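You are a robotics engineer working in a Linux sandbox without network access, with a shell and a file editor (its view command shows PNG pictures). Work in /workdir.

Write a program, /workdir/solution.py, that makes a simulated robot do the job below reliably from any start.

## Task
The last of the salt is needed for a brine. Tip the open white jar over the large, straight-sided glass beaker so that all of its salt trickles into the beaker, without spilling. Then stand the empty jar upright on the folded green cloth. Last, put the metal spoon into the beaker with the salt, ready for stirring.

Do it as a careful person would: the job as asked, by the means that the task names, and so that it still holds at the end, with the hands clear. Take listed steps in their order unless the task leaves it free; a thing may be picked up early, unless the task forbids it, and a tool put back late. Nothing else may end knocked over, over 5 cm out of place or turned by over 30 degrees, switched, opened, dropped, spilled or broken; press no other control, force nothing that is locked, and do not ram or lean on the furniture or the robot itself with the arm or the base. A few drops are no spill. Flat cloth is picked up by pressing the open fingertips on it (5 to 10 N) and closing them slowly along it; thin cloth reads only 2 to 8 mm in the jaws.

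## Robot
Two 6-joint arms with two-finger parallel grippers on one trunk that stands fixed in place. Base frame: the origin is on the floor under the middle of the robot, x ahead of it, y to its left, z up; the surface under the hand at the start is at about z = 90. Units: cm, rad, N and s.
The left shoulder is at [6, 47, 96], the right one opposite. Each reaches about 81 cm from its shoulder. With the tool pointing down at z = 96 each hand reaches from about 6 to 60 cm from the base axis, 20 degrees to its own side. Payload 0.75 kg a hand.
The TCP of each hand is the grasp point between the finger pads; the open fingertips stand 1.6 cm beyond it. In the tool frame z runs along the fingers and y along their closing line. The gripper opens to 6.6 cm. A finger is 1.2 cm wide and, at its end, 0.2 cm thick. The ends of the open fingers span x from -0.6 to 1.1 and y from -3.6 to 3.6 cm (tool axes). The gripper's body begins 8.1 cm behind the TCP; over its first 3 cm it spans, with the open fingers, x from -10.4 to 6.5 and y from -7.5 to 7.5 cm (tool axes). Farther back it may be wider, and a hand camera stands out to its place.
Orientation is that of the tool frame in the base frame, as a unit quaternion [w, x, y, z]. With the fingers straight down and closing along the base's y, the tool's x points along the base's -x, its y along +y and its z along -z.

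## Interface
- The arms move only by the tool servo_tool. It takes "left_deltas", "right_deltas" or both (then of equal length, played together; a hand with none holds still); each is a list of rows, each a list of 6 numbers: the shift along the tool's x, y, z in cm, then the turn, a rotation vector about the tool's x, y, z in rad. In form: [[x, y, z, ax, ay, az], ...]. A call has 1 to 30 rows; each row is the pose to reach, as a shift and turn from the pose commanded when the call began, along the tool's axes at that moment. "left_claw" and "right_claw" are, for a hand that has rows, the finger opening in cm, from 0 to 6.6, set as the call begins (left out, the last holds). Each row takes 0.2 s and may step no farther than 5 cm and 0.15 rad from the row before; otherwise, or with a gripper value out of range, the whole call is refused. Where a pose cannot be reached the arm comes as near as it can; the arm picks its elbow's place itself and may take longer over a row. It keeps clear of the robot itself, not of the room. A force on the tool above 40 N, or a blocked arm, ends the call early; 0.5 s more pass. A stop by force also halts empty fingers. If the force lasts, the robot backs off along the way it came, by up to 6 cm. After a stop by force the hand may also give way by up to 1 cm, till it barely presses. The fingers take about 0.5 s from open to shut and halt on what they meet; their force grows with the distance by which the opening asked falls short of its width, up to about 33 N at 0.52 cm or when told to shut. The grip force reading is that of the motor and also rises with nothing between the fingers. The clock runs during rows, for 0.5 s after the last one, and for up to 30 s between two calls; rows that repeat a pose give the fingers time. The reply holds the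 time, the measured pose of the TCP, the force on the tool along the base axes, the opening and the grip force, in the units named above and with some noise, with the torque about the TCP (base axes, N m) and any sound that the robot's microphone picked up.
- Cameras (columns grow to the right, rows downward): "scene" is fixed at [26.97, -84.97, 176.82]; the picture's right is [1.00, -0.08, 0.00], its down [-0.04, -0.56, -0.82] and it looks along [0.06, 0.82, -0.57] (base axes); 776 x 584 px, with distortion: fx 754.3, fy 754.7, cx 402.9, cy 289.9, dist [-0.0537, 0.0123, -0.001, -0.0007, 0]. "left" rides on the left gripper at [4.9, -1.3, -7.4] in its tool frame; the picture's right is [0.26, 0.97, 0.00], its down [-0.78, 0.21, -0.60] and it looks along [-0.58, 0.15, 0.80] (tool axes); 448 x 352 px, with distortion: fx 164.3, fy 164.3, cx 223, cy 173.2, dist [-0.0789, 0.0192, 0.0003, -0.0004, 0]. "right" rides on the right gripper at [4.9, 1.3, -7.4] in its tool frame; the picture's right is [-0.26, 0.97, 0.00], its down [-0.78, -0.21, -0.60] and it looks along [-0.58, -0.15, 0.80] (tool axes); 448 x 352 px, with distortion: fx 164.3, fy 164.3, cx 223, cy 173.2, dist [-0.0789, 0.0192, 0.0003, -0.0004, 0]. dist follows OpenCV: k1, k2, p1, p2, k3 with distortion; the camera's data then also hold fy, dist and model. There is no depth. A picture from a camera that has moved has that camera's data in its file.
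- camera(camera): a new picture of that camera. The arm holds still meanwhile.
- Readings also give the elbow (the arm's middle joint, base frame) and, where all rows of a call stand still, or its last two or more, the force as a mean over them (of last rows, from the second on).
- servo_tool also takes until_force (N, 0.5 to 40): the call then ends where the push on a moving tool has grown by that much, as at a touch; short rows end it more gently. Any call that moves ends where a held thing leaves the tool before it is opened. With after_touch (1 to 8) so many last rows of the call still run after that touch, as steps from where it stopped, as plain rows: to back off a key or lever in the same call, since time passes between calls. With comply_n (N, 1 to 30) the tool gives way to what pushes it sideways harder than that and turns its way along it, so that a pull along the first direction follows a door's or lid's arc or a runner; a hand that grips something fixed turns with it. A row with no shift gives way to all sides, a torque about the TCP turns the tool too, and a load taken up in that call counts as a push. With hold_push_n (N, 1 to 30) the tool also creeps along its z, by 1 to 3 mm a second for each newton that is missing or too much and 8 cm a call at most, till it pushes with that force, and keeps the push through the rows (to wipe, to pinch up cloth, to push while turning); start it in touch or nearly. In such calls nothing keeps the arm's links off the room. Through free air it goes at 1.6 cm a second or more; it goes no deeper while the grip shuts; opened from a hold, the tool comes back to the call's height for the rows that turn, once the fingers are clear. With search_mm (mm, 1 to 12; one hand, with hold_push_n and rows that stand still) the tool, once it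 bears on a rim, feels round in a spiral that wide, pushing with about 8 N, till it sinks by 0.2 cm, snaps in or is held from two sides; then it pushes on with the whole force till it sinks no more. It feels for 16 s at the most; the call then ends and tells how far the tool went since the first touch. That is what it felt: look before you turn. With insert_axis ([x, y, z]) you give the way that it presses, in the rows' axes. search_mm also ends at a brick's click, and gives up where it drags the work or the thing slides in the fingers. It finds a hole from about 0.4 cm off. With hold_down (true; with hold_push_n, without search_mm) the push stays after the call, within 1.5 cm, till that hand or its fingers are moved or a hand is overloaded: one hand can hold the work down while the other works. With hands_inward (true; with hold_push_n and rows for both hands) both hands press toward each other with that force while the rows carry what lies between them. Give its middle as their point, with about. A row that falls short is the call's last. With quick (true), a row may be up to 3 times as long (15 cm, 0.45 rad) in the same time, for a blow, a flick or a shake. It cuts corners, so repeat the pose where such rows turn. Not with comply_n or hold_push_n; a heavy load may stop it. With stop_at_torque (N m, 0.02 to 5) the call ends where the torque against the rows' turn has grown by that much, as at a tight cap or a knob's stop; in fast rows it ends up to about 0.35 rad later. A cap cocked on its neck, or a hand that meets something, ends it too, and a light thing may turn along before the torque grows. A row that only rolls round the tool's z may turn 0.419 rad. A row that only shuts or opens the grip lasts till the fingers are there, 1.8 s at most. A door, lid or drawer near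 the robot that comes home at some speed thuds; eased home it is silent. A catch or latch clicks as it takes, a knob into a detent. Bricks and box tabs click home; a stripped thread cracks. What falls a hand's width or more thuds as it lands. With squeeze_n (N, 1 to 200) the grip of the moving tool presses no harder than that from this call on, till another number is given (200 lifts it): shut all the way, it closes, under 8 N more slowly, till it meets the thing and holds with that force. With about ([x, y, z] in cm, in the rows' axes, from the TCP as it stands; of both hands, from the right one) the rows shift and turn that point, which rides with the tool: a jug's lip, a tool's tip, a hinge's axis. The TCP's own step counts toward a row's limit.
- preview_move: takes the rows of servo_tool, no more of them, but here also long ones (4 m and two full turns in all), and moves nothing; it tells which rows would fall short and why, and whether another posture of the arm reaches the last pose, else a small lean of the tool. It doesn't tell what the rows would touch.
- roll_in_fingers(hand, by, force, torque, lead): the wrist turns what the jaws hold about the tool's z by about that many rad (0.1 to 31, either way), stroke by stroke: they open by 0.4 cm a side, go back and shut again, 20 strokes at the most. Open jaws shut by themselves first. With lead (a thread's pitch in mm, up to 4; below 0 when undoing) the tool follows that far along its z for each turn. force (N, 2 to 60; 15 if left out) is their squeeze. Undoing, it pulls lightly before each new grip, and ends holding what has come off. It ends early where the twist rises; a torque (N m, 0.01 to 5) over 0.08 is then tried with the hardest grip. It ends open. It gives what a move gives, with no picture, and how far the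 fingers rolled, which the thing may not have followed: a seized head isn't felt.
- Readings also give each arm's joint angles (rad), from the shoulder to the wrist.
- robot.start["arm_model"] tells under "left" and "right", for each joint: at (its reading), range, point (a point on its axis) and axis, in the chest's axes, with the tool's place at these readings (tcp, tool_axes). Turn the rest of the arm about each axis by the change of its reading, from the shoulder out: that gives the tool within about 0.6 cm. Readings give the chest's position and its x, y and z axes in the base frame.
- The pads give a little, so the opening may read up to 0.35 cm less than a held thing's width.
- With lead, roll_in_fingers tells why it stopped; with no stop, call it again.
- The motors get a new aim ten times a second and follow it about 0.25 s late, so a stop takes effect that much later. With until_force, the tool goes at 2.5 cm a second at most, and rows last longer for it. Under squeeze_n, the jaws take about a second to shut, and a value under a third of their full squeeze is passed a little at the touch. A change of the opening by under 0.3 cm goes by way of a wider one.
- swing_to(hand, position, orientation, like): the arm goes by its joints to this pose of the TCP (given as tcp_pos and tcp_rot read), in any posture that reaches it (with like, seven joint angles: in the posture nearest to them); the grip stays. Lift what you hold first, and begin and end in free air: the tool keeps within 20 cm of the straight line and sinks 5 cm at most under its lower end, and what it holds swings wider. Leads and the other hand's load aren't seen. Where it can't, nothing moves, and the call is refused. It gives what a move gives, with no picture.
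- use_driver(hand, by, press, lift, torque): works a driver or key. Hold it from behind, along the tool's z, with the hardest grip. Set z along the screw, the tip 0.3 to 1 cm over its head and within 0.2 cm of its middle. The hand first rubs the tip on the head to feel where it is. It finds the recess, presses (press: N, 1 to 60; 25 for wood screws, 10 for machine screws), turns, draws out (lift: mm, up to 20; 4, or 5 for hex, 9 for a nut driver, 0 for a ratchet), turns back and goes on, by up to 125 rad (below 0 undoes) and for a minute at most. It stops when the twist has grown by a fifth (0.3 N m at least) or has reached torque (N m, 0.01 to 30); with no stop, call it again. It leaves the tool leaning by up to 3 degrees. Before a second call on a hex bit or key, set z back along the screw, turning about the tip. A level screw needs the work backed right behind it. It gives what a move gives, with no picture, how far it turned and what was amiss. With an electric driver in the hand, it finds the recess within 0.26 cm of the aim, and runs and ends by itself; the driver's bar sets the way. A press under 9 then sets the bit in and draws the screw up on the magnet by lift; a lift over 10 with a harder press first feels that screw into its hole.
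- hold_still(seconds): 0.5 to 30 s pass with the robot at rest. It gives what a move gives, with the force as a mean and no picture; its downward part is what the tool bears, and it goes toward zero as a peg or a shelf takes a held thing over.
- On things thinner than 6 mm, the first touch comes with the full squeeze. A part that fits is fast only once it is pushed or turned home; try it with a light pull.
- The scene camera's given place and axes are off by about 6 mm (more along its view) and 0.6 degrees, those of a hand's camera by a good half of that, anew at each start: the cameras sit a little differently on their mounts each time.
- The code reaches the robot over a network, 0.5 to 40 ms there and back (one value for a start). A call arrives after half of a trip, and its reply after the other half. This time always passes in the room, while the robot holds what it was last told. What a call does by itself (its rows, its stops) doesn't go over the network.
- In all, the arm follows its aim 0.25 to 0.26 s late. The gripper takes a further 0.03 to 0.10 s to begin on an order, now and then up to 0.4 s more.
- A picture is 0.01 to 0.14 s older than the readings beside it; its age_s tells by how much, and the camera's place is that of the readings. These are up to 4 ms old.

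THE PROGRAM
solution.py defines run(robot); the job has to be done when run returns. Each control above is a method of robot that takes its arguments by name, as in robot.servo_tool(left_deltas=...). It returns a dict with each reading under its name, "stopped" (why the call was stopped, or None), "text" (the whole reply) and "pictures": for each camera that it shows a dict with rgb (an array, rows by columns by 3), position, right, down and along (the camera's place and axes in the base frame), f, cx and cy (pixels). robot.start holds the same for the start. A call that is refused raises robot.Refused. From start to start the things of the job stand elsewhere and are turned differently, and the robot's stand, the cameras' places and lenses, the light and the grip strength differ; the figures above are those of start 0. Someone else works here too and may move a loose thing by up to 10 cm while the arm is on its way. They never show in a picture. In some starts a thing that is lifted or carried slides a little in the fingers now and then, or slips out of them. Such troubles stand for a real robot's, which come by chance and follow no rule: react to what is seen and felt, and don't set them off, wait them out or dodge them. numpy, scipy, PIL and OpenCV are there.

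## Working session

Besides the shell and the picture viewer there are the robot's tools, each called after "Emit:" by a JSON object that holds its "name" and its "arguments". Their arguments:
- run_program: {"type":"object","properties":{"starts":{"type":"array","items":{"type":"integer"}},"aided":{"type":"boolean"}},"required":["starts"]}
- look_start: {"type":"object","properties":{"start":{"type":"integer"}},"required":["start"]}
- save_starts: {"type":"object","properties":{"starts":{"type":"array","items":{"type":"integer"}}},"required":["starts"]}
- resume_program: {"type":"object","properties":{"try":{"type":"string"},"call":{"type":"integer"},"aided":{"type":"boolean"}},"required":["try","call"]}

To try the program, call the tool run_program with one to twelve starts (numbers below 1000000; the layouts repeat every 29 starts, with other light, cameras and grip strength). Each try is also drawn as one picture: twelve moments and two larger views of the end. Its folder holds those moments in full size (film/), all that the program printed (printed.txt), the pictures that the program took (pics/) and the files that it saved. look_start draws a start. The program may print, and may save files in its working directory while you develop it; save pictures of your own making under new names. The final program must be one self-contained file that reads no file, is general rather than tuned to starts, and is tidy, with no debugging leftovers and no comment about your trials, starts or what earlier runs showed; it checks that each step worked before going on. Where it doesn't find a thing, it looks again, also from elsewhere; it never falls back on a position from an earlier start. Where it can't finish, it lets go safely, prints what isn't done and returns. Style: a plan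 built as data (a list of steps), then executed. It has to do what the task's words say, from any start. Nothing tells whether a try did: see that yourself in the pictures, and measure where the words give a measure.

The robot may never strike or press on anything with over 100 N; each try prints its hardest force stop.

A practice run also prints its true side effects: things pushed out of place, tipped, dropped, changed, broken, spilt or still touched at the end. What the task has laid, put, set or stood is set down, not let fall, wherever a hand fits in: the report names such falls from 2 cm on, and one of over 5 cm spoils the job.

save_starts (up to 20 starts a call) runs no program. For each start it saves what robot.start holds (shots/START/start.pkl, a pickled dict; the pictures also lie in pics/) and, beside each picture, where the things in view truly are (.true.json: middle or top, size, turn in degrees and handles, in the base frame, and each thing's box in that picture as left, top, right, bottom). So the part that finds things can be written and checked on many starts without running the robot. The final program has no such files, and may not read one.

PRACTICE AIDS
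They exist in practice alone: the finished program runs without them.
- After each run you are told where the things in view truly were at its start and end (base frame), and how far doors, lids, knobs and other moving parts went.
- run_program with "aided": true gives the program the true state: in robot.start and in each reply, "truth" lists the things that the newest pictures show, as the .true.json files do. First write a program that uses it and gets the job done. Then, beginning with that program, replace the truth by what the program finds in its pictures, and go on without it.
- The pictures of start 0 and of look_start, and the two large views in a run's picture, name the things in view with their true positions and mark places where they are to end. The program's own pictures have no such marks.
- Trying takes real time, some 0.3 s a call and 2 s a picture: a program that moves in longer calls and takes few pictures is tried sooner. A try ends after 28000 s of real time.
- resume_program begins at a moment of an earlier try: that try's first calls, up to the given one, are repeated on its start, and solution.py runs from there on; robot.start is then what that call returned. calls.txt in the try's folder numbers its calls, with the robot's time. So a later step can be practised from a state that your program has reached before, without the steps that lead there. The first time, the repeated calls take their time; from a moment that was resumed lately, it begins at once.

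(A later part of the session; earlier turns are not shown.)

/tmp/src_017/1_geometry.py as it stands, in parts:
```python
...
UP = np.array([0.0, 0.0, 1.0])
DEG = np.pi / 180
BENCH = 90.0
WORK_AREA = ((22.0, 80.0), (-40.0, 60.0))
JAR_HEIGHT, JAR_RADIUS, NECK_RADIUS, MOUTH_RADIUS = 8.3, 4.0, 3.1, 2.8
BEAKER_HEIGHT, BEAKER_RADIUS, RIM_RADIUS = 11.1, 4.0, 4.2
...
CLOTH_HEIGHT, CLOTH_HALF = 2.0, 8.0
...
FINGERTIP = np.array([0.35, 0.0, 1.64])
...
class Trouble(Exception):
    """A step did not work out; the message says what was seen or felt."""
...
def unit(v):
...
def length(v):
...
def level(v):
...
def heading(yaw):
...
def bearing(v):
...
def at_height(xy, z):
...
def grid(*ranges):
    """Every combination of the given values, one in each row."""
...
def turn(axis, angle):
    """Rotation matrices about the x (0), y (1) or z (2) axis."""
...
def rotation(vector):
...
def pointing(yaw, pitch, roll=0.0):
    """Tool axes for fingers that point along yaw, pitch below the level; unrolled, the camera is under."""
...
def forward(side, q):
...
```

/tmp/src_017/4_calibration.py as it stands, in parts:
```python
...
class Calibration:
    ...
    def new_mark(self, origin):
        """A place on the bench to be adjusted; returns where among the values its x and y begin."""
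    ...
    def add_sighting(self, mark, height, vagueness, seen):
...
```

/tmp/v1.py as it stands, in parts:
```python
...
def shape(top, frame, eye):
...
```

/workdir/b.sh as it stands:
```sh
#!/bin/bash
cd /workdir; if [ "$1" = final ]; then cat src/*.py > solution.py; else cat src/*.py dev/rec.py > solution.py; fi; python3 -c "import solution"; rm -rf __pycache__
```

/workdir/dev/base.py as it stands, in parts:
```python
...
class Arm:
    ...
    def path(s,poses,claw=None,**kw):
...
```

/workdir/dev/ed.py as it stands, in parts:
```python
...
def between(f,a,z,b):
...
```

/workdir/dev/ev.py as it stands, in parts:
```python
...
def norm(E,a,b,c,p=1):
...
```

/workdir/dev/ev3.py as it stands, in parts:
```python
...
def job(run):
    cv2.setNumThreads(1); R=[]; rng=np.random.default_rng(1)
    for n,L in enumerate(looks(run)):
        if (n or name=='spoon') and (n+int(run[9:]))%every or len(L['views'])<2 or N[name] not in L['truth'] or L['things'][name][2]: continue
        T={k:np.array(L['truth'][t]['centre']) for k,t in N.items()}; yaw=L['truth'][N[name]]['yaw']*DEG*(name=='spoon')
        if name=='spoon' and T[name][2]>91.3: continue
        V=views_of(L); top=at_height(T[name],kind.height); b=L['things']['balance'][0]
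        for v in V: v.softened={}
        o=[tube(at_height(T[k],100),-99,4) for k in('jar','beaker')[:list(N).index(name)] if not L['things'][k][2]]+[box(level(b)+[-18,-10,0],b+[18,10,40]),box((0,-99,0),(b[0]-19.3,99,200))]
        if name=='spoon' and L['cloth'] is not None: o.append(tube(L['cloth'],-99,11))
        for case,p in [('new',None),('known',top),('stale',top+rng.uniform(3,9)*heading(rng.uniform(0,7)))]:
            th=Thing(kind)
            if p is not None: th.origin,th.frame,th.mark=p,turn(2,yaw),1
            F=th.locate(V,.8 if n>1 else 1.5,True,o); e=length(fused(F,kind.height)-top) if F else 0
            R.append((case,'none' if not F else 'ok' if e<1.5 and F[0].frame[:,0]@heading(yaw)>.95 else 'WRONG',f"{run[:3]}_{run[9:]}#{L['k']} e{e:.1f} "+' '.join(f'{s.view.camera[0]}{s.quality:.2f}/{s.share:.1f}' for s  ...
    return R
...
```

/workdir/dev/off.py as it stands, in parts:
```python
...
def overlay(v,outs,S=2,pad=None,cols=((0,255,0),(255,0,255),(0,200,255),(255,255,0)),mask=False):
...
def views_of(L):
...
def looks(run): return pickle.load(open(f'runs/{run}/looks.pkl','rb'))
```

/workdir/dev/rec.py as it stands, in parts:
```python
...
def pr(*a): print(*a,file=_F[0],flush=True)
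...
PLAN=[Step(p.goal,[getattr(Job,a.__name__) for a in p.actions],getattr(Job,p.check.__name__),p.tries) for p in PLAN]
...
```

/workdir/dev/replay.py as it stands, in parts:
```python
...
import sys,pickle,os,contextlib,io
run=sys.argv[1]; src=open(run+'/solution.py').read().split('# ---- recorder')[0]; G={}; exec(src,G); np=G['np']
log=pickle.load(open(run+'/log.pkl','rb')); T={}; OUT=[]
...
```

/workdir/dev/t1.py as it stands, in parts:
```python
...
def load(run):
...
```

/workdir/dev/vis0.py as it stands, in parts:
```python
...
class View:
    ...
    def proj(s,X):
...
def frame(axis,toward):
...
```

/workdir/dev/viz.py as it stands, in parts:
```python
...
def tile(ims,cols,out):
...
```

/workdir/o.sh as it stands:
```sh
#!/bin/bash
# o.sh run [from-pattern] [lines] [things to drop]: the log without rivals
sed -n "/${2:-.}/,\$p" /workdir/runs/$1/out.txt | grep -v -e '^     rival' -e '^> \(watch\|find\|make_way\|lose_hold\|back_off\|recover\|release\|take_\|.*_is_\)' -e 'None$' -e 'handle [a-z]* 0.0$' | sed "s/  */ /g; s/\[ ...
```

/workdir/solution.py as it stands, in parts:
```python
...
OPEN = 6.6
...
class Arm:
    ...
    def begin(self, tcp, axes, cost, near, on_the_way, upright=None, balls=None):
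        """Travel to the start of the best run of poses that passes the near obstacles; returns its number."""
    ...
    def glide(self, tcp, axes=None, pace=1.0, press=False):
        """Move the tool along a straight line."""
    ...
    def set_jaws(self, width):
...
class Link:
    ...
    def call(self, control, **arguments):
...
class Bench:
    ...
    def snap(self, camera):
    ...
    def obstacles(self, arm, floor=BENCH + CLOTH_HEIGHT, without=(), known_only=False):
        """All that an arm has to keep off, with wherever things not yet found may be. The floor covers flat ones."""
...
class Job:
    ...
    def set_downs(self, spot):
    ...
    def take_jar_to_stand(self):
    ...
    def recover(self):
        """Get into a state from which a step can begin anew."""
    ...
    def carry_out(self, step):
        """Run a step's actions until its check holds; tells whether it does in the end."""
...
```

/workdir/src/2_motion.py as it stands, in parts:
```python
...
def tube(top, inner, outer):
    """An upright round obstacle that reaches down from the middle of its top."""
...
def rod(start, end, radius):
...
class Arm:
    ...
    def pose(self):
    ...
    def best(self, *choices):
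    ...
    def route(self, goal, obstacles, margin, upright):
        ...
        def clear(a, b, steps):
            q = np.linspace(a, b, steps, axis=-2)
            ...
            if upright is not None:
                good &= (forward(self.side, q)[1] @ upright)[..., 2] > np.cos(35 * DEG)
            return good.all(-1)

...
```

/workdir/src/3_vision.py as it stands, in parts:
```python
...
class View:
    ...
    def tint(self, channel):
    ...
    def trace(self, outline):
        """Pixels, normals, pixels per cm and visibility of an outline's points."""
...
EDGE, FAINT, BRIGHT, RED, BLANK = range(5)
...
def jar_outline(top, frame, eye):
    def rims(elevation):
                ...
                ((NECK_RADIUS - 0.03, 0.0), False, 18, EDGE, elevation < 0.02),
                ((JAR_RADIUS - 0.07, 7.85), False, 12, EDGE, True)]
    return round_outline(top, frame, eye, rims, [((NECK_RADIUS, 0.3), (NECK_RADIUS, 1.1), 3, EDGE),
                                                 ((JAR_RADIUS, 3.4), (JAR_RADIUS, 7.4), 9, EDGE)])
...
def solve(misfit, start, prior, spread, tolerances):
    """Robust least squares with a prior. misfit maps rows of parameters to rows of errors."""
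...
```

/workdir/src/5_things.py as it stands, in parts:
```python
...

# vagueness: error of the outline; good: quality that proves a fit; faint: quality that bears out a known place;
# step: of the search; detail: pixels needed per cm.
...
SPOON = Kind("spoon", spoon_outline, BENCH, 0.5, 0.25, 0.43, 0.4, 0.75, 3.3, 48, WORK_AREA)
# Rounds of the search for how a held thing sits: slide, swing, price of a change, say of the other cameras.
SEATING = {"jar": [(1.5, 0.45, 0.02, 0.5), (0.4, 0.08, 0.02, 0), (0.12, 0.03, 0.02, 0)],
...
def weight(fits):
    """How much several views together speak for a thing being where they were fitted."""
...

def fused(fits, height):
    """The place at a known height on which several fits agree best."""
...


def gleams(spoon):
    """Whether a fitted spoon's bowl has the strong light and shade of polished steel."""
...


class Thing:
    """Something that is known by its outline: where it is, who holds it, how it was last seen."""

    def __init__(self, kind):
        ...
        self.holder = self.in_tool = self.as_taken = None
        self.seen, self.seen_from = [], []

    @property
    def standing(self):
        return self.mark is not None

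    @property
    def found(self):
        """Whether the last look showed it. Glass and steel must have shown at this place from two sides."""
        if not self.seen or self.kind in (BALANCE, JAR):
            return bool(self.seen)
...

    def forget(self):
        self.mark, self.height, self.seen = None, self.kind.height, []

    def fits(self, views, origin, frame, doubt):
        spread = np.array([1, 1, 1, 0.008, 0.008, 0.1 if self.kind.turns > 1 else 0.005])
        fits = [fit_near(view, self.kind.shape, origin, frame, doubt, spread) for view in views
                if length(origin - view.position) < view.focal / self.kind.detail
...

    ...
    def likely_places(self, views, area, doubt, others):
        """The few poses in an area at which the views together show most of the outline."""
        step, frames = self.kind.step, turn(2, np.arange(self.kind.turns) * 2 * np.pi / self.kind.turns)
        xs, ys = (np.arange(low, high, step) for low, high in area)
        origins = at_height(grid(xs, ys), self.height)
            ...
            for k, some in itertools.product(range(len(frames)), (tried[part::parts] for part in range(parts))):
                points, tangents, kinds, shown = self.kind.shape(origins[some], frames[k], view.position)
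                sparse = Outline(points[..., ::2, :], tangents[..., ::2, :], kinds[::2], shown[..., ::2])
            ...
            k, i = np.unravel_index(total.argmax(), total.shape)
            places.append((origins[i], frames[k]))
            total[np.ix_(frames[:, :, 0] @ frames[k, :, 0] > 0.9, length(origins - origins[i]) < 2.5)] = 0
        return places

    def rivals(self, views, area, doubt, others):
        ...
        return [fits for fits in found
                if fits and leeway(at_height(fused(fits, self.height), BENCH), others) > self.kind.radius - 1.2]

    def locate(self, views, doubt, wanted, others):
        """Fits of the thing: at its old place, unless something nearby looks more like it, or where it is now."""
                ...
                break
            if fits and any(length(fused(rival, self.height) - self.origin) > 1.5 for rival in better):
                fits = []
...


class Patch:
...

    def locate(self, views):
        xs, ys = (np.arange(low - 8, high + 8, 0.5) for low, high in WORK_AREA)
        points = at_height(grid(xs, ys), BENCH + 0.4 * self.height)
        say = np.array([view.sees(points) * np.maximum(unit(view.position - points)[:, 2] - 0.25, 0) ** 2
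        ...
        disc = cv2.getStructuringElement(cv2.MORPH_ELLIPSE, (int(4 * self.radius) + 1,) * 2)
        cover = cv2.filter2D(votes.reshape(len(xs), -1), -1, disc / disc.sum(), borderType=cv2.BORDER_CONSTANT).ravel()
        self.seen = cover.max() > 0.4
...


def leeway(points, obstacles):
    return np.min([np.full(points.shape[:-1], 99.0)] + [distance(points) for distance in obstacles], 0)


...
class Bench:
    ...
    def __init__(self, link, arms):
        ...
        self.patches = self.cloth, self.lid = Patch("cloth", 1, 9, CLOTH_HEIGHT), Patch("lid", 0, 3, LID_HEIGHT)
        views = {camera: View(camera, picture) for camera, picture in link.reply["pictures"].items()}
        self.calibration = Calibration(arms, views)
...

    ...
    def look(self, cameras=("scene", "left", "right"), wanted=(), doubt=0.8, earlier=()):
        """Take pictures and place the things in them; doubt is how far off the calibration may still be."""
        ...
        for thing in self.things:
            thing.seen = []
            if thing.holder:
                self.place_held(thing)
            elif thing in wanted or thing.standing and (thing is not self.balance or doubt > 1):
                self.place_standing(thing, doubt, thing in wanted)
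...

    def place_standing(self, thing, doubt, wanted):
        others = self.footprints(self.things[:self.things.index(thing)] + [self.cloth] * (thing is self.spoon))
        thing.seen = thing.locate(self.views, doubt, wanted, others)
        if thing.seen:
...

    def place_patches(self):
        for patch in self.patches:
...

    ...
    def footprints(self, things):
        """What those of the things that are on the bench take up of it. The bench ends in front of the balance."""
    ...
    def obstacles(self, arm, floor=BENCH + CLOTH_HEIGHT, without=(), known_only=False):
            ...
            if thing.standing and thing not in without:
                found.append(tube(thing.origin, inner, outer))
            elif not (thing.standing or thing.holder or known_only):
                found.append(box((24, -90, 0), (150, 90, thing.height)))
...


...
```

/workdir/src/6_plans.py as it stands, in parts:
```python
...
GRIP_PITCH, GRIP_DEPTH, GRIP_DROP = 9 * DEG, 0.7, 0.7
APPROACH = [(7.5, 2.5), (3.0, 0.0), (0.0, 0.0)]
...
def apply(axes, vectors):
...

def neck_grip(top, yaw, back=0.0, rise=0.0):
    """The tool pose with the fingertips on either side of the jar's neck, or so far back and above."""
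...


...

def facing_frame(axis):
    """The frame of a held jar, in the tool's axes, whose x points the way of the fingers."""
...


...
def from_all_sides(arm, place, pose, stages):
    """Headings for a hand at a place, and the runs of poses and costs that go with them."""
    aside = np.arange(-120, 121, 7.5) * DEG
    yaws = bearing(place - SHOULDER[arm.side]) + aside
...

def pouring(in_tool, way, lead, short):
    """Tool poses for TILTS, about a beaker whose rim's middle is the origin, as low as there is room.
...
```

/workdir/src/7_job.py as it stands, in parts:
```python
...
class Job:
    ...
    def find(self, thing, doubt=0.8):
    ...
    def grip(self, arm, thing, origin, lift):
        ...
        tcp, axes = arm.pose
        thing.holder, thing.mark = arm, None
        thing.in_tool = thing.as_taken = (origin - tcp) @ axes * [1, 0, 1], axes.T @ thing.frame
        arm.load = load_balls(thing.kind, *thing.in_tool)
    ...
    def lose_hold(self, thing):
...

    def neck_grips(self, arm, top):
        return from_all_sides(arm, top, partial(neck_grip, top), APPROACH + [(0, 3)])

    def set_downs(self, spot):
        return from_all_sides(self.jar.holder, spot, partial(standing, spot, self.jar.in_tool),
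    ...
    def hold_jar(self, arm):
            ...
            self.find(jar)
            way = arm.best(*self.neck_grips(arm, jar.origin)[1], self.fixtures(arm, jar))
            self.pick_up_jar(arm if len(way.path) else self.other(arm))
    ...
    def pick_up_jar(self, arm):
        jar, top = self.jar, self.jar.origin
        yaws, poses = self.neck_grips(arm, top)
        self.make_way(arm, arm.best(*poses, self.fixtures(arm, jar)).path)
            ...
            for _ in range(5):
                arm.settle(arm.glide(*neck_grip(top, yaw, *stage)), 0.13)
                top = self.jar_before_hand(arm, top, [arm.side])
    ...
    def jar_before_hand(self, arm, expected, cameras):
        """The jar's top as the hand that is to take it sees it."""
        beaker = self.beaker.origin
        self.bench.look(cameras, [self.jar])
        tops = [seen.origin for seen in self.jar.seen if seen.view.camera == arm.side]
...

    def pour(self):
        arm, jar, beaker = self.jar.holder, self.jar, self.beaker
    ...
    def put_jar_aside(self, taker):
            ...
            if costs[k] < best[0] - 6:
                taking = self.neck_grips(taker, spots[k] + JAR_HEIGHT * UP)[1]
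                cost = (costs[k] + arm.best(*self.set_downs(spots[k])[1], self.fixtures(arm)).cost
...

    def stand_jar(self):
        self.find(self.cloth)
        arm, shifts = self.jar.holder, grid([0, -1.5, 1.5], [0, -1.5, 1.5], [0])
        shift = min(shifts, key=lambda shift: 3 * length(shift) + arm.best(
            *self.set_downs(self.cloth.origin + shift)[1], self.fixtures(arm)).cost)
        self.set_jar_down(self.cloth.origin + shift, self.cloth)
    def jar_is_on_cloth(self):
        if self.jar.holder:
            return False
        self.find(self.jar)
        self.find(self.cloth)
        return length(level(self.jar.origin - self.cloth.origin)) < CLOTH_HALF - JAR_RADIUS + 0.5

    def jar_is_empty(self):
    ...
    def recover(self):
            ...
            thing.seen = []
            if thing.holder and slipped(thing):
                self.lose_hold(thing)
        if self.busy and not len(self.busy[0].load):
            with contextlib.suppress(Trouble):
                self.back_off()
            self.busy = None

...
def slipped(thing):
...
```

```bash
cd /workdir && cp -r src /tmp/src_022 && python3 - <<'E'
import sys; sys.path.insert(0,'dev'); from ed import *
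between('5','# vagueness: error of the outline','# Rounds of the search','''
def rests(*families):
    """Ways to rest on the bench as (heading, lean, rise of the origin), from the step of headings, lean and rises."""
    return np.vstack([grid(np.arange(0, 360, step), [lean], rises) for step, lean, rises in families]) * [DEG, DEG, 1]


# vagueness: error of the outline; good: quality that proves a fit; faint: quality that bears out a known place;
# step: of the search; detail: pixels needed per cm.
Kind = namedtuple("Kind", "name shape height radius vagueness good faint step detail rests area",
                  defaults=[rests((360, 0, 0)), WORK_AREA])
BALANCE = Kind("balance", balance_outline, BENCH, 10, 0.4, 0.45, 0.45, 1.0, 1.5, area=((32, 68), (-58, -12)))
JAR = Kind("jar", jar_outline, BENCH + JAR_HEIGHT, JAR_RADIUS, 0.08, 0.55, 0.55, 0.6, 2.5)
BEAKER = Kind("beaker", beaker_outline, BENCH + BEAKER_HEIGHT, BEAKER_RADIUS, 0.15, 0.45, 0.42, 0.6, 2.5)
SPOON = Kind("spoon", spoon_outline, BENCH, 0.5, 0.25, 0.43, 0.4, 0.75, 3.3, rests((7.5, 0, 0)))
FALLEN_JAR = JAR._replace(step=0.9, rests=rests((360, 0, [0, 2]), (45, 12, 0.6), (30, 25, 0.9), (20, 76, -2.3),
                                                (15, 90, [-4.3, -2.3]), (20, 104, -5.2)))
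''')
between('5','def fused(fits, height):','def gleams','')
sub('5','''    @property
    def found(self):
        """Whether the last look''','''    @property
    def upright(self):
        return np.allclose(self.frame[:, 2], UP)

    @property
    def found(self):
        """Whether the last look''')
sub('5','self.kind in (BALANCE, JAR)','self.name in ("balance", "jar")')
sub('5','''        self.mark, self.height, self.seen = None, self.kind.height, []
''','''        self.mark, self.height, self.frame, self.seen = None, self.kind.height, np.eye(3), []

    def fused(self, fits):
        """The place on which several fits agree best. Unless the thing has fallen, its height is known."""
        weights = [np.linalg.inv(3 * seen.covariance + 0.03 * np.eye(3)) for seen in fits]
        weights.append(np.diag(1e4 * UP * (self.kind is not FALLEN_JAR)))
        places = [seen.origin for seen in fits] + [self.height * UP]
        return np.linalg.solve(sum(weights), sum(w @ place for w, place in zip(weights, places)))
''')
sub('5','fused(fits, self.height)','self.fused(fits)')
sub('5','fused(rival, self.height)','self.fused(rival)')
sub('5','''        spread = np.array([1, 1, 1, 0.008, 0.008, 0.1 if self.kind.turns > 1 else 0.005])
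''','''        spin, sway, _ = np.where(self.kind.rests.any(0), 0.1, 0.007)
        spread = np.array([1, 1, 1, sway, sway, spin])
''')
sub('5','''        step, frames = self.kind.step, turn(2, np.arange(self.kind.turns) * 2 * np.pi / self.kind.turns)
''','''        yaw, lean, rise = self.kind.rests.T
        step, frames, lifts = self.kind.step, turn(2, yaw) @ turn(1, lean), np.outer(rise, UP)
''')
sub('5','self.kind.shape(origins[some], frames[k], view.position)','self.kind.shape(origins[some] + lifts[k], frames[k], view.position)')
sub('5','places.append((origins[i], frames[k]))','places.append((origins[i] + lifts[k], frames[k]))')
sub('5','frames[:, :, 0] @ frames[k, :, 0] > 0.9','np.tensordot(frames, frames[k]) > 2.8')
between('5','        thing.seen = thing.locate(self.views, doubt, wanted, others)','    def place_patches','''        if thing.upright:
            thing.seen = thing.locate(self.views, doubt, wanted, others)
        if thing.seen:
            origin = thing.fused(thing.seen)
            if not thing.standing or length(origin - thing.origin) > 1.5 * doubt:
                thing.origin, thing.mark, thing.seen_from = origin, self.calibration.new_mark(origin), []
            if thing is self.spoon:
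                thing.frame = turn(2, bearing(sum(seen.frame[:, 0] * weight([seen]) for seen in thing.seen)))
            for seen in thing.seen:
                self.calibration.add_sighting(thing.mark, thing.height, thing.kind.vagueness, seen)
                thing.seen_from.append(unit(seen.view.position - origin))
        elif wanted and thing is self.jar and thing.as_taken:
            self.place_fallen_jar(doubt, others)

    def place_fallen_jar(self, doubt, others):
        """A jar that has left the fingers and isn't seen standing may lean on something or lie on its side."""
        jar, fallen = self.jar, Thing(FALLEN_JAR)
        fallen.origin, fallen.frame, fallen.mark = jar.origin, jar.frame, jar.mark
        jar.seen = fallen.locate(self.views, doubt, True, others)
        if jar.seen:
            axis = min(jar.seen, key=lambda seen: np.trace(seen.covariance)).frame[:, 2]
            jar.origin, jar.frame = fallen.fused(jar.seen), rotation(unit(np.cross(UP, axis)) * np.arccos(axis[2]))
            jar.mark, jar.height = self.calibration.new_mark(jar.origin), jar.origin[2]

''')
sub('5','''                found.append(tube(thing.origin, inner, outer))
''','''                core = thing.origin - np.outer([2, 6], thing.frame[:, 2])
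                found.append(tube(thing.origin, inner, outer) if thing.upright else rod(*core, outer + 0.6))
''')
between('6','def neck_grip(top','def facing_frame','''def neck_grip(top, frame, yaw, back=0.0, rise=0.0):
    """The tool pose with the fingertips on either side of the jar's neck, or so far back and above."""
    axes = frame @ pointing(yaw, GRIP_PITCH)
    return top + apply(frame, (rise - GRIP_DROP) * UP + (GRIP_DEPTH - back) * heading(yaw)) - axes @ FINGERTIP, axes


JAR_IN_TOOL = -neck_grip(np.zeros(3), np.eye(3), 0.0)[0] @ pointing(0.0, GRIP_PITCH), pointing(0.0, GRIP_PITCH).T


''')
sub('6','np.arange(-120, 121, 7.5)','np.arange(-180, 180, 7.5)')
sub('7','''    def neck_grips(self, arm, top):
        return from_all_sides(arm, top, partial(neck_grip, top), APPROACH + [(0, 3)])

''','')
sub('6','''def pouring(in_tool''','''def neck_grips(arm, top, frame):
    return from_all_sides(arm, top, partial(neck_grip, top, frame), APPROACH + [(0, 3)])


def pouring(in_tool''')
sub('7','self.neck_grips(arm, jar.origin)','neck_grips(arm, jar.origin, jar.frame)')
sub('7','self.neck_grips(arm, top)','neck_grips(arm, top, jar.frame)')
sub('7','self.neck_grips(taker, spots[k] + JAR_HEIGHT * UP)','neck_grips(taker, spots[k] + JAR_HEIGHT * UP, np.eye(3))')
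sub('7','neck_grip(top, yaw, *stage)','neck_grip(top, jar.frame, yaw, *stage)',0)
sub('7','''        return length(level(self.jar.origin - self.cloth.origin)) < CLOTH_HALF - JAR_RADIUS + 0.5
''','''        off_middle = length(level(self.jar.origin - self.cloth.origin))
        return off_middle < CLOTH_HALF - JAR_RADIUS + 0.5 and self.jar.frame[2, 2] > np.cos(10 * DEG)
''')
sub('7','''    def stand_jar(self):
        self.find(self.cloth)
''','''    def stand_jar(self):
        """The laden arm may hide the cloth, or be the only one to get near it: then it goes to where it was seen."""
        with contextlib.suppress(Trouble):
            self.find(self.cloth)
''')
sub('2','''                good &= (forward(self.side, q)[1] @ upright)[..., 2] > np.cos(35 * DEG)
''','''                good &= forward(self.side, q)[1][..., 2, :] @ upright > min(self.pose[1][2] @ upright - 0.1, 0.82)
''')
between('5','''        cover = cv2.filter2D(votes.reshape''','def leeway','''        cover, shown = (cv2.filter2D(layer.reshape(len(xs), -1), -1, disc / disc.sum(), borderType=cv2.BORDER_CONSTANT)
                        .ravel() for layer in (votes, np.maximum(votes, 0)))
        stays = self.origin is not None and shown[length(points - self.origin).argmin()] > max(shown.max() - 0.1, 0.3)
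        self.seen = stays or cover.max() > 0.4
        if cover.max() > (0.6 if stays else 0.4):
            self.origin = at_height(points[cover > cover.max() - 0.05].mean(0), BENCH + self.height)


''')
sub('5','''    def locate(self, views):
''','''    def locate(self, views):
        """Most of it has to show to give it a new place; a part is enough to bear out the old one."""
''')
E
sed -i 's/fused(F,kind.height)/th.fused(F)/' dev/ev3.py; ./b.sh; cat > /tmp/v.py <<'E'
exec(open('dev/off.py').read())
Ls=looks('022_start115'); ims=[]; prev=None
for L in [L for L in Ls if L['k']>63][:8]:
    V=views_of(L)
    for v in V:
        v.softened={}; v.sight[v.sight==255]=300; v.sight[(v.sight==0)&(cv2.dilate(np.maximum(v.red,v.tint(1)),np.ones((5,5)))>.25)]=300
    th=Thing(FALLEN_JAR); th.origin=L['things']['jar'][0]; t=time.process_time()
    F=th.locate(V,.8,True,[]); print(L['k'],round(time.process_time()-t,1),[(s.view.camera[0],(s.origin-4.15*s.frame[:,2]).round(1),s.frame[:,2].round(2),round(float(s.quality),2)) for s in F])
    for s in F: ims.append(cv2.resize(overlay(s.view,[jar_outline(s.origin,s.frame,s.view.position)],3,10),(200,200)))
tile(ims[:12],6,'pics/v.png')
E
python3 /tmp/v.py | sed 's/array//g'
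```

```text
70 26.7 []
74 4.2 [('l', ([51.7, 14.9, 94.9]), ([ 0.24, -0.17,  0.95]), 0.8), ('r', ([51.9, 15. , 94.9]), ([ 0.26, -0.17,  0.95]), 0.53)]
78 4.3 [('s', ([51.8, 14.9, 95. ]), ([ 0.23, -0.16,  0.96]), 1.06), ('l', ([51.5, 14.8, 94.9]), ([ 0.26, -0.18,  0.95]), 0.83), ('r', ([51.9, 15. , 94.9]), ([ 0.27, -0.16,  0.95]), 0.54)]
82 4.2 [('s', ([51.3, 15.2, 95.4]), ([ 0.24, -0.18,  0.95]), 0.94), ('l', ([51.7, 15. , 94.9]), ([ 0.25, -0.16,  0.96]), 0.89), ('r', ([51.8, 15. , 94.9]), ([ 0.27, -0.16,  0.95]), 0.53)]
86 3.9 [('s', ([51.3, 15.2, 95.3]), ([ 0.24, -0.18,  0.96]), 0.95), ('l', ([51.7, 15. , 94.9]), ([ 0.25, -0.17,  0.95]), 0.9)]
90 3.8 [('l', ([51.5, 15. , 95. ]), ([ 0.26, -0.18,  0.95]), 0.8)]
94 4.4 [('l', ([51.5, 14.9, 94.9]), ([ 0.26, -0.19,  0.95]), 0.81), ('r', ([51.5, 15.1, 94.8]), ([ 0.26, -0.18,  0.95]), 0.86)]
98 3.4 [('l', ([51.5, 14.9, 94.8]), ([ 0.27, -0.19,  0.94]), 0.8)]
```

View /workdir/pics/v.png

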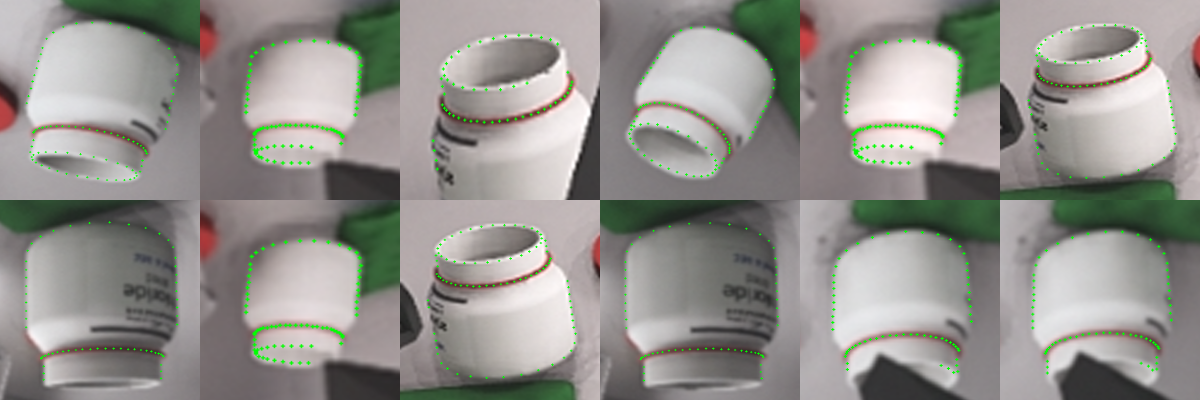

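```bash
cd /workdir && cat > dev/topple.py <<'E'

def _run(robot):
    job=Job(robot); rng=np.random.default_rng(int(abs(sum(robot.start['left_ft_force'])+sum(robot.start['right_tcp_pos']))*100))
    for p in PLAN[:2]: print(p.goal,job.carry_out(p))
    for mode in ('lie','lean','lie'):
        for _ in range(4):
            try:
                job.take_jar_to_stand(); arm=job.jar.holder; c=job.cloth.origin; d=unit(level(job.beaker.origin-c))
                spot=at_height(c+ (9.5 if mode=='lean' else rng.uniform(0,20))*turn(2,rng.uniform(-.3,.1))@d,92)
                yaws,(tcp,axes,cost)=job.set_downs(spot); tcp,axes=tcp[:,:1],axes[:,:1]
                if mode=='lie': axes=axes@turn(2,rng.choice([-1,1])*1.25); tcp=tcp-1.5*UP
                else: tcp=tcp-1*UP
                arm.begin(tcp,axes,cost+rng.uniform(0,4,len(cost)),job.bench.obstacles(arm,90),job.bench.obstacles(arm,90))
                arm.set_jaws(OPEN); job.link.call('hold_still',seconds=1); arm.glide(arm.pose[0]+3*UP-2*arm.pose[1][:,2]); arm.set_jaws(0); job.recover(); break
            except Trouble as t: print('prep',t); job.recover()
        pr('> DROPPED',mode); job.bench.snap('scene'); print(mode,_T['salt jar']['centre'],job.carry_out(PLAN[2]._replace(tries=3)),_T['salt jar']['centre'])
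E
cat src/*.py dev/rec.py dev/topple.py > solution.py; python3 -c "import solution"
```

```text
(no output)
```

Emit:
{"name": "run_program", "arguments": {"starts": [115,121,114,109], "aided": true}}

```text
start 115: the program ran to its end; ended at 644 s after 290 calls; force stops 0; side effects: salt jar tipped; picture: runs/023_start115/film.png
truly, at the start (base frame, cm): salt jar middle [35.9, 5.1, 94.1], turned 105.0 degrees; large beaker middle [46.1, -7.8, 95.6], turned -162.0 degrees; folded cleaning cloth middle [45.0, 25.4, 91.0], turned -127.0 degrees; sample spoon middle [30.6, -9.2, 90.7], turned 62.0 degrees; analytical balance door middle [38.2, -35.2, 111.8], turned to 0.0 degrees (shut 0.0, open 100.0); analytical balance tare key middle [29.0, -40.0, 95.6], slid to -0.0 (shut 0.0, open 0.2); plastic beaker middle [39.0, -73.0, 95.6], turned 100.0 degrees; analytical balance middle [43.8, -35.0, 109.2], turned 0.0 degrees; analytical balance weighing pan middle [47.0, -35.0, 97.0], slid to -0.0 (shut 0.0, open 0.1); standards drawer middle [41.5, 38.3, 74.7], slid to 0.0 (shut 0.0, open 38.0)
truly, at the end (base frame, cm): salt jar middle [52.9, 12.7, 94.0], turned 74.0 degrees; large beaker middle [46.1, -7.8, 95.6], turned -162.0 degrees; folded cleaning cloth middle [45.0, 25.4, 91.0], turned -127.0 degrees; sample spoon middle [30.6, -9.2, 90.7], turned 62.0 degrees; analytical balance door middle [38.2, -35.2, 111.8], turned to 0.0 degrees (shut 0.0, open 100.0); analytical balance tare key middle [29.0, -40.0, 95.6], slid to -0.0 (shut 0.0, open 0.2); lid middle [53.0, 3.5, 90.7], turned 0.0 degrees; analytical balance middle [43.8, -35.0, 109.2], turned 0.0 degrees; analytical balance weighing pan middle [47.0, -35.0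, 97.0], slid to -0.0 (shut 0.0, open 0.1); archive drawer middle [41.5, -21.5, 74.7], slid to 0.0 (shut 0.0, open 38.0)
truly, parts that move: analytical balance door turns from 0 (shut) to 100 (open) degrees: 0 at the start, 0 to 0 on the way, 0 at the end; analytical balance tare key slides from 0 (shut) to 2 (open) mm: -0 at the start, -0 to -0 on the way, -0 at the end; analytical balance weighing pan slides from 0 (shut) to 1 (open) mm: -0 at the start, -0 to -0 on the way, -0 at the end; standards drawer slides from 0 (shut) to 380 (open) mm: 0 at the start, 0 to 0 on the way, 0 at the end; archive drawer slides from 0 (shut) to 380 (open) mm: 0 at the start, 0 to 0 on the way, 0 at the end
find the things on the bench True
pour the salt into the beaker True
To stand the jar on the cloth: the right arm has no clear way there.
To stand the jar on the cloth: the right arm has no clear way there.
To stand the jar on the cloth: the right arm has no clear way there.
lie [52.9, 12.7, 94.0] False [52.9, 12.7, 94.0]
prep the right arm has no clear way there
prep the right arm has no clear way there
prep the right arm has no clear way there
prep the right arm has no clear way there
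To stand the jar on the cloth: the right arm has no clear way there.
To stand the jar on the cloth: the right arm has no clear way there.
To stand the jar on the cloth: the right arm has no clear way there.
lean [52.9, 12.7, 94.0] False [52.9, 12.7, 94.0]
prep the right arm has no clear way there
prep the right arm has no clear way there
prep the right arm has no clear way there
prep the right arm has no clear way there
To stand the jar on the cloth: the right arm has no clear way there.
To stand the jar on the cloth: the right arm has no clear way there.
To stand the jar on the cloth: the right arm has no clear way there.
lie [52.9, 12.7, 94.0] False [52.9, 12.7, 94.0]

start 121: the program ran to its end; ended at 271 s after 231 calls; force stops 0; side effects: none; picture: runs/023_start121/film.png
truly, at the start (base frame, cm): salt jar middle [44.5, 8.3, 94.1], turned -128.0 degrees; large beaker middle [59.4, -11.7, 95.6], turned -155.0 degrees; folded cleaning cloth middle [70.0, 32.7, 91.0], turned -86.0 degrees; sample spoon middle [40.1, -9.5, 90.7], turned 53.0 degrees; analytical balance door middle [43.2, -40.2, 111.8], turned to 0.0 degrees (shut 0.0, open 100.0); analytical balance tare key middle [34.0, -45.0, 95.6], slid to -0.0 (shut 0.0, open 0.2); analytical balance middle [48.8, -40.0, 109.2], turned 0.0 degrees; analytical balance weighing pan middle [52.0, -40.0, 97.0], slid to -0.0 (shut 0.0, open 0.1); plastic beaker middle [44.0, -78.0, 95.6], turned 100.0 degrees
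truly, at the end (base frame, cm): salt jar middle [66.4, 21.7, 95.0], turned -26.0 degrees; large beaker middle [55.0, -6.9, 95.6], turned -155.0 degrees; folded cleaning cloth middle [70.0, 32.7, 91.0], turned -86.0 degrees; sample spoon middle [40.1, -9.5, 90.7], turned 53.0 degrees; lid middle [69.3, 9.7, 90.7], turned -1.0 degrees; analytical balance door middle [43.2, -40.2, 111.8], turned to 0.0 degrees (shut 0.0, open 100.0); analytical balance middle [48.8, -40.0, 109.2], turned 0.0 degrees; analytical balance weighing pan middle [52.0, -40.0, 97.0], slid to -0.0 (shut 0.0, open 0.1)
truly, parts that move: analytical balance door turns from 0 (shut) to 100 (open) degrees: 0 at the start, 0 to 0 on the way, 0 at the end; analytical balance tare key slides from 0 (shut) to 2 (open) mm: -0 at the start, -0 to -0 on the way, -0 at the end; analytical balance weighing pan slides from 0 (shut) to 1 (open) mm: -0 at the start, -0 to -0 on the way, -0 at the end; standards drawer slides from 0 (shut) to 380 (open) mm: 0 at the start, 0 to 0 on the way, 0 at the end; archive drawer slides from 0 (shut) to 380 (open) mm: 0 at the start, 0 to 0 on the way, 0 at the end
find the things on the bench True
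To pour the salt into the beaker: the beaker is no longer where it was.
pour the salt into the beaker True
To stand the jar on the cloth: the right arm has no clear way there.
lie [65.7, 18.6, 94.0] True [69.7, 31.9, 96.2]
To stand the jar on the cloth: the jar is no longer where it was.
To stand the jar on the cloth: the jar is no longer where it was.
To stand the jar on the cloth: the jar is no longer where it was.
lean [66.4, 21.7, 95.0] False [66.4, 21.7, 95.0]
prep the jar is no longer where it was
prep the jar is no longer where it was
prep the jar is no longer where it was
prep the jar is no longer where it was
To stand the jar on the cloth: the jar is no longer where it was.
To stand the jar on the cloth: the jar is no longer where it was.
To stand the jar on the cloth: the jar is no longer where it was.
lie [66.4, 21.7, 95.0] False [66.4, 21.7, 95.0]

start 114: the program ran to its end; ended at 429 s after 262 calls; force stops 0; side effects: none; picture: runs/023_start114/film.png
truly, at the start (base frame, cm): salt jar middle [34.9, 4.0, 94.1], turned -171.0 degrees; large beaker middle [46.2, -6.4, 95.6], turned -10.0 degrees; folded cleaning cloth middle [32.9, 33.3, 91.0], turned -75.0 degrees; sample spoon middle [34.9, -13.0, 90.7], turned 76.0 degrees; analytical balance door middle [38.2, -40.2, 111.8], turned to 0.0 degrees (shut 0.0, open 100.0); analytical balance tare key middle [29.0, -45.0, 95.6], slid to -0.0 (shut 0.0, open 0.2); analytical balance middle [43.8, -40.0, 109.2], turned 0.0 degrees; analytical balance weighing pan middle [47.0, -40.0, 97.0], slid to -0.0 (shut 0.0, open 0.1); plastic beaker middle [39.0, -78.0, 95.6], turned 100.0 degrees; standards drawer middle [41.5, 33.3, 74.7], slid to 0.0 (shut 0.0, open 38.0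)
truly, at the end (base frame, cm): salt jar middle [32.7, 33.7, 96.2], turned -56.0 degrees; large beaker middle [46.2, -6.4, 95.6], turned -10.0 degrees; folded cleaning cloth middle [32.9, 33.3, 91.0], turned -75.0 degrees; sample spoon middle [34.9, -13.0, 90.7], turned 76.0 degrees; analytical balance door middle [38.2, -40.2, 111.8], turned to 0.0 degrees (shut 0.0, open 100.0); analytical balance middle [43.8, -40.0, 109.2], turned 0.0 degrees; analytical balance weighing pan middle [47.0, -40.0, 97.0], slid to -0.0 (shut 0.0, open 0.1); standards drawer middle [41.5, 33.3, 74.7], slid to 0.0 (shut 0.0, open 38.0); archive drawer middle [41.5, -26.5, 74.7], slid to 0.0 (shut 0.0, open 38.0); lid middle [53.0, 4.1, 90.7], turned 0.0 degrees
truly, parts that move: analytical balance door turns from 0 (shut) to 100 (open) degrees: 0 at the start, 0 to 0 on the way, 0 at the end; analytical balance tare key slides from 0 (shut) to 2 (open) mm: -0 at the start, -0 to -0 on the way, -0 at the end; analytical balance weighing pan slides from 0 (shut) to 1 (open) mm: -0 at the start, -0 to -0 on the way, -0 at the end; standards drawer slides from 0 (shut) to 380 (open) mm: 0 at the start, 0 to 0 on the way, 0 at the end; archive drawer slides from 0 (shut) to 380 (open) mm: 0 at the start, 0 to 0 on the way, 0 at the end
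find the things on the bench True
pour the salt into the beaker True
To stand the jar on the cloth: the left arm did not get there: stopped in row 11 (left hand): the held thing left the tool; the commanded pose is now the measured one.
lie [33.3, 9.7, 94.0] True [32.9, 33.5, 96.2]
lean [36.8, 23.0, 95.0] True [33.0, 33.3, 96.2]
lie [37.1, 13.1, 94.1] True [32.7, 33.7, 96.2]

start 109: the program ran to its end; ended at 147 s after 141 calls; force stops 0; side effects: none; picture: runs/023_start109/film.png
truly, at the start (base frame, cm): salt jar middle [36.3, 8.1, 94.1], turned 46.0 degrees; large beaker middle [49.3, -6.7, 95.6], turned -5.0 degrees; folded cleaning cloth middle [54.8, 42.9, 91.0], turned -62.0 degrees; sample spoon middle [37.6, -9.6, 90.7], turned -56.0 degrees; analytical balance door middle [43.2, -40.2, 111.8], turned to 0.0 degrees (shut 0.0, open 100.0); analytical balance tare key middle [34.0, -45.0, 95.6], slid to -0.0 (shut 0.0, open 0.2); analytical balance middle [48.8, -40.0, 109.2], turned 0.0 degrees; analytical balance weighing pan middle [52.0, -40.0, 97.0], slid to -0.0 (shut 0.0, open 0.1); plastic beaker middle [44.0, -78.0, 95.6], turned 100.0 degrees
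truly, at the end (base frame, cm): salt jar middle [54.8, 42.3, 96.2], turned 90.0 degrees; large beaker middle [49.3, -6.7, 95.6], turned -5.0 degrees; folded cleaning cloth middle [54.8, 42.9, 91.0], turned -62.0 degrees; sample spoon middle [37.6, -9.6, 90.7], turned -56.0 degrees; analytical balance door middle [43.2, -40.2, 111.8], turned to 0.0 degrees (shut 0.0, open 100.0); standards drawer middle [46.5, 33.3, 74.7], slid to 0.0 (shut 0.0, open 38.0); analytical balance middle [48.8, -40.0, 109.2], turned 0.0 degrees; analytical balance weighing pan middle [52.0, -40.0, 97.0], slid to -0.0 (shut 0.0, open 0.1); lid middle [61.6, 10.0, 90.7], turned 0.0 degrees; archive drawer middle [46.5, -26.5, 74.7], slid to 0.0 (shut 0.0, open 38.0)
truly, parts that move: analytical balance door turns from 0 (shut) to 100 (open) degrees: 0 at the start, 0 to 0 on the way, 0 at the end; analytical balance tare key slides from 0 (shut) to 2 (open) mm: -0 at the start, -0 to -0 on the way, -0 at the end; analytical balance weighing pan slides from 0 (shut) to 1 (open) mm: -0 at the start, -0 to -0 on the way, -0 at the end; standards drawer slides from 0 (shut) to 380 (open) mm: 0 at the start, 0 to 0 on the way, 0 at the end; archive drawer slides from 0 (shut) to 380 (open) mm: 0 at the start, 0 to 0 on the way, 0 at the end
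find the things on the bench True
pour the salt into the beaker True
lie [54.8, 42.3, 96.2] True [54.8, 42.3, 96.2]
prep the jar is no longer where it was
prep the jar is no longer where it was
prep the jar is no longer where it was
prep the jar is no longer where it was
lean [54.8, 42.3, 96.2] True [54.8, 42.3, 96.2]
prep the jar is no longer where it was
prep the jar is no longer where it was
prep the jar is no longer where it was
prep the jar is no longer where it was
lie [54.8, 42.3, 96.2] True [54.8, 42.3, 96.2]
```

```bash
cd /workdir && ./o.sh 023_start109 'DROPPED lie' 16 BS; echo ----; ./o.sh 023_start121 'DROPPED lean' 20 BS; echo ---; ./o.sh 023_start115 'DROPPED lie' 14 BS;  grep -n '!!' runs/023_start109/out.txt | head -3
```

```text
> DROPPED lie
 look #75 slr 0.6s | J24 [0.4 2.2 -2.1] s0.84 
> hold_jar left
> pick_up_jar left
 r 110.5 [32.4 -22.3 112.7]
 l 114.4 [47.3 42. 100.5]
 look #80 slr 0.7s | J24 [0.4 2.2 -2.1] s0.86 
!! the jar is no longer where it was
> hold_jar left
 look #83 slr 0.6s | J24 [0.4 2.2 -2.1] s0.84 
> pick_up_jar left
 r 117.4 [32.2 -22.3 112.6]
 l 118.9 [47.3 41.8 100.7]
 look #88 slr 0.7s | J24 [0.3 2.3 -2.1] s0.84 
!! the jar is no longer where it was
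> hold_jar left
----
> DROPPED lean
 look #150 slr 0.9s | J46 [0.8 -1. -0.9] s0.59 
> hold_jar left
> pick_up_jar left
 r 223.6 [37.8 -21.3 112.8]
 l 225.5 [58.9 22. 100.6]
 look #155 slr 0.9s | J46 [0.8 -1.1 -0.9] s0.60 
!! the jar is no longer where it was
 look #158 slr 0.8s | J46 [0.8 -1.1 -0.9] s0.60 
> hold_jar left
> pick_up_jar left
 r 228.8 [37.9 -21.4 112.8]
 l 230.4 [58.9 22. 100.5]
 look #163 slr 1.0s | J46 [0.8 -1. -0.9] s0.60 
!! the jar is no longer where it was
 look #166 slr 0.9s | J46 [0.8 -1.1 -0.9] s0.61 
> hold_jar left
> pick_up_jar left
 r 233.8 [37.9 -21.3 112.6]
 l 235.3 [59. 22. 100.7]
---
> DROPPED lie
 look #74 slr 26.2s | J [-9.9 -0.7 0.1] 
 l 136.4 [36.8 18.1 106.3]
 look #80 slr 27.4s | J [-9.9 -0.7 0.1] 
 l 166.7 [37.1 11.8 110.]
 look #84 slr 26.2s | J24 [-0.8 0.3 0.6] s0.79 
> hold_jar left
> pick_up_jar right
 l 197.4 [36.8 15.9 108.5]
!! the right arm has no clear way there
 look #88 slr 5.5s | J24 [-0.8 0.3 0.6] 
 l 206.0 [48.9 17. 106.4]
 look #92 slr 5.0s | J24 [-0.8 0.3 0.6] 
 l 213.9 [40.6 9.3 110.8]
98:!! the jar is no longer where it was
110:!! the jar is no longer where it was
122:!! the jar is no longer where it was
```

```bash
cd /workdir && python3 - <<'E'
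import pickle,sys; sys.path.insert(0,'dev'); from viz import *
log=pickle.load(open('runs/023_start115/log.pkl','rb')); ims=[]
for k in range(72,100):
    n,a,r=log[k]
    if n=='camera' and a['camera']!='right':
        t=[t for t in r['truth'] if t['name']=='salt jar']
        p=r['pictures'][a['camera']]; u=proj(p,np.array([52.9,12.7,94])); h=int(p['f']*9/np.linalg.norm(np.array(p['position'])-[52.9,12.7,94])); im=cv2.getRectSubPix(p['rgb'],(2*h,2*h),(float(u[0]),float(u[1])))
        im=cv2.resize(im,(200,200)); cv2.putText(im,f'{k}',(4,190),0,.5,(255,255,0)); ims.append(im)
tile(ims[:12],6,'pics/v.png')
E
```

```text
(no output)
```

View /workdir/pics/v.png

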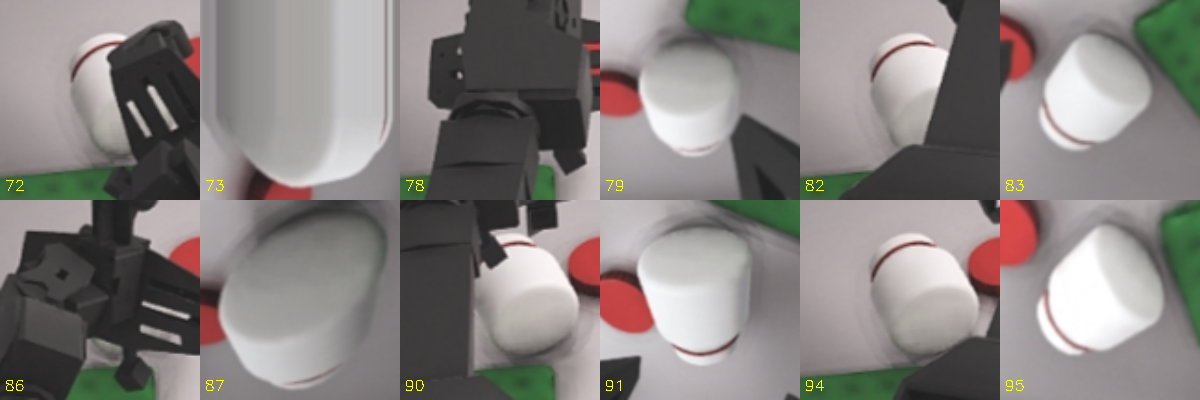

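```bash
cd /workdir && python3 - <<'E'
import sys; sys.path.insert(0,'dev'); from ed import *
sub('3','''                ((JAR_RADIUS - 0.07, 7.85), False, 12, EDGE, True)]
''','''                ((JAR_RADIUS - 0.07, 7.85), False, 12, EDGE, elevation > -0.6),
                ((JAR_RADIUS - 0.15, 8.1), True, 24, EDGE, elevation <= -0.6)]
''')
sub('5','''    @property
    def upright(self):
        return np.allclose(self.frame[:, 2], UP)

''','')
sub('5','''        self.seen, self.seen_from = [], []
''','''        self.seen, self.seen_from, self.fallen = [], [], False
''')
sub('5','''        if thing.upright:
            thing.seen = thing.locate(self.views, doubt, wanted, others)
''','''        thing.seen = thing.locate(self.views, doubt, wanted, others)
''')
sub('5','''        elif wanted and thing is self.jar and thing.as_taken:
            self.place_fallen_jar(doubt, others)

    def place_fallen_jar(self, doubt, others):
        """A jar that has left the fingers and isn't seen standing may lean on something or lie on its side."""
''','''
    def place_fallen_jar(self, doubt, wanted):
        """A jar that has got away may stand, lean on something or lie on its side."""
''')
sub('5','fallen.locate(self.views, doubt, True, others)','fallen.locate(self.views, doubt, wanted, self.footprints([self.balance]))')
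sub('5','''            elif thing in wanted or thing.standing and''','''            elif thing.fallen:
                self.place_fallen_jar(doubt, thing in wanted)
            elif thing in wanted or thing.standing and''')
sub('5','''                found.append(tube(thing.origin, inner, outer) if thing.upright else rod(*core, outer + 0.6))
''','''                found.append(rod(*core, outer + 0.6) if thing.fallen else tube(thing.origin, inner, outer))
''')
sub('7','''        thing.holder, thing.mark = arm, None
''','''        thing.holder, thing.mark, thing.fallen = arm, None, False
''')
between('7','''        beaker = self.beaker.origin
        self.bench.look(cameras, [self.jar])''','    def pour(self)','''        jar, beaker = self.jar, self.beaker.origin
        self.bench.look(cameras, [jar])
        jar.seen = [seen for seen in jar.seen if seen.view.camera == arm.side]
        if not jar.seen or length(jar.seen[0].origin - expected) > 2:
            raise Trouble("the jar is no longer where it was")
        if length(self.beaker.origin - beaker) > 2:
            raise Trouble("the beaker is no longer where it was")
        return jar.seen[0].origin

''')
sub('7','''        if self.jar.holder:
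            return False
''','''        if self.jar.holder or self.jar.fallen:
            return False
''')
sub('7','''        off_middle = length(level(self.jar.origin - self.cloth.origin))
        return off_middle < CLOTH_HALF - JAR_RADIUS + 0.5 and self.jar.frame[2, 2] > np.cos(10 * DEG)
''','''        return length(level(self.jar.origin - self.cloth.origin)) < CLOTH_HALF - JAR_RADIUS + 0.5
''')
sub('7','''            thing.seen = []
            if thing.holder and slipped(thing):
                self.lose_hold(thing)
''','''            if thing.holder and slipped(thing):
                self.lose_hold(thing)
            if thing is self.jar and thing.as_taken and not (thing.holder or thing.found):
                thing.fallen = True
            thing.seen = []
''')
E
./b.sh; sed -i "s/split('# ---- recorder')\[0\]; G={}; exec(src,G)/split('# ---- recorder'); G={'pr':lambda *a:0,'_T':{'salt jar':{'centre':0}}}; exec(src[0]+('def run'+src[1].split('def _run')[1] if 'def _run' in src[-1] else ''),G)/" dev/replay.py; export OMP_NUM_THREADS=1 OPENBLAS_NUM_THREADS=1; python3 dev/replay.py runs/023_start115 130;  cat > /tmp/v.py <<'E'
exec(open('dev/off.py').read())
Ls=looks('023_start115'); ims=[]; prev=None
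for L in [L for L in Ls if L['k']>75][:10]:
    V=views_of(L); o=L['things']['jar']
    for v in V:
        v.softened={}; far=length(o[0]-3.8*o[1][:,2]-v.position); v.sight[(v.sight==255)|(abs(v.sight-far)<1.5)]=300; v.sight[(v.sight==0)&(cv2.dilate(np.maximum(v.red,v.tint(1)),np.ones((5,5)))>.25)]=300
    th=Thing(FALLEN_JAR); th.origin=o[0]; th.mark=1; t=time.process_time()
    F=th.locate(V,.8,True,[]); print(L['k'],round(time.process_time()-t,1),[(s.view.camera[0],(s.origin-4.15*s.frame[:,2]).round(1),s.frame[:,2].round(2),round(float(s.quality),2)) for s in F])
E
python3 /tmp/v.py | sed 's/array//g'
```

```text
ended AssertionError()
runs/023_start115 25 130 291
80 6.3 []
84 6.5 []
88 6.3 []
92 6.1 [('s', ([53.1, 12.4, 93.6]), ([ 0.97, -0.25,  0.06]), 0.68), ('l', ([52.7, 12.7, 94. ]), ([ 0.96, -0.29,  0.06]), 0.59)]
96 6.6 [('s', ([52.7, 12.7, 94.1]), ([ 0.97, -0.24,  0.05]), 0.63), ('l', ([52.6, 12.6, 94. ]), ([ 0.95, -0.32,  0.06]), 0.55)]
100 6.2 []
104 5.9 [('s', ([53.1, 12.4, 93.6]), ([ 0.97, -0.25,  0.06]), 0.68), ('l', ([52.7, 12.7, 94. ]), ([ 0.96, -0.28,  0.05]), 0.56)]
108 6.5 [('s', ([52.7, 12.7, 94.1]), ([ 0.97, -0.24,  0.05]), 0.67), ('l', ([52.6, 12.6, 94. ]), ([ 0.95, -0.31,  0.05]), 0.54)]
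112 6.0 []
116 5.8 [('s', ([53.1, 12.4, 93.6]), ([ 0.97, -0.25,  0.06]), 0.69), ('l', ([52.7, 12.7, 94. ]), ([ 0.96, -0.28,  0.05]), 0.58)]
```

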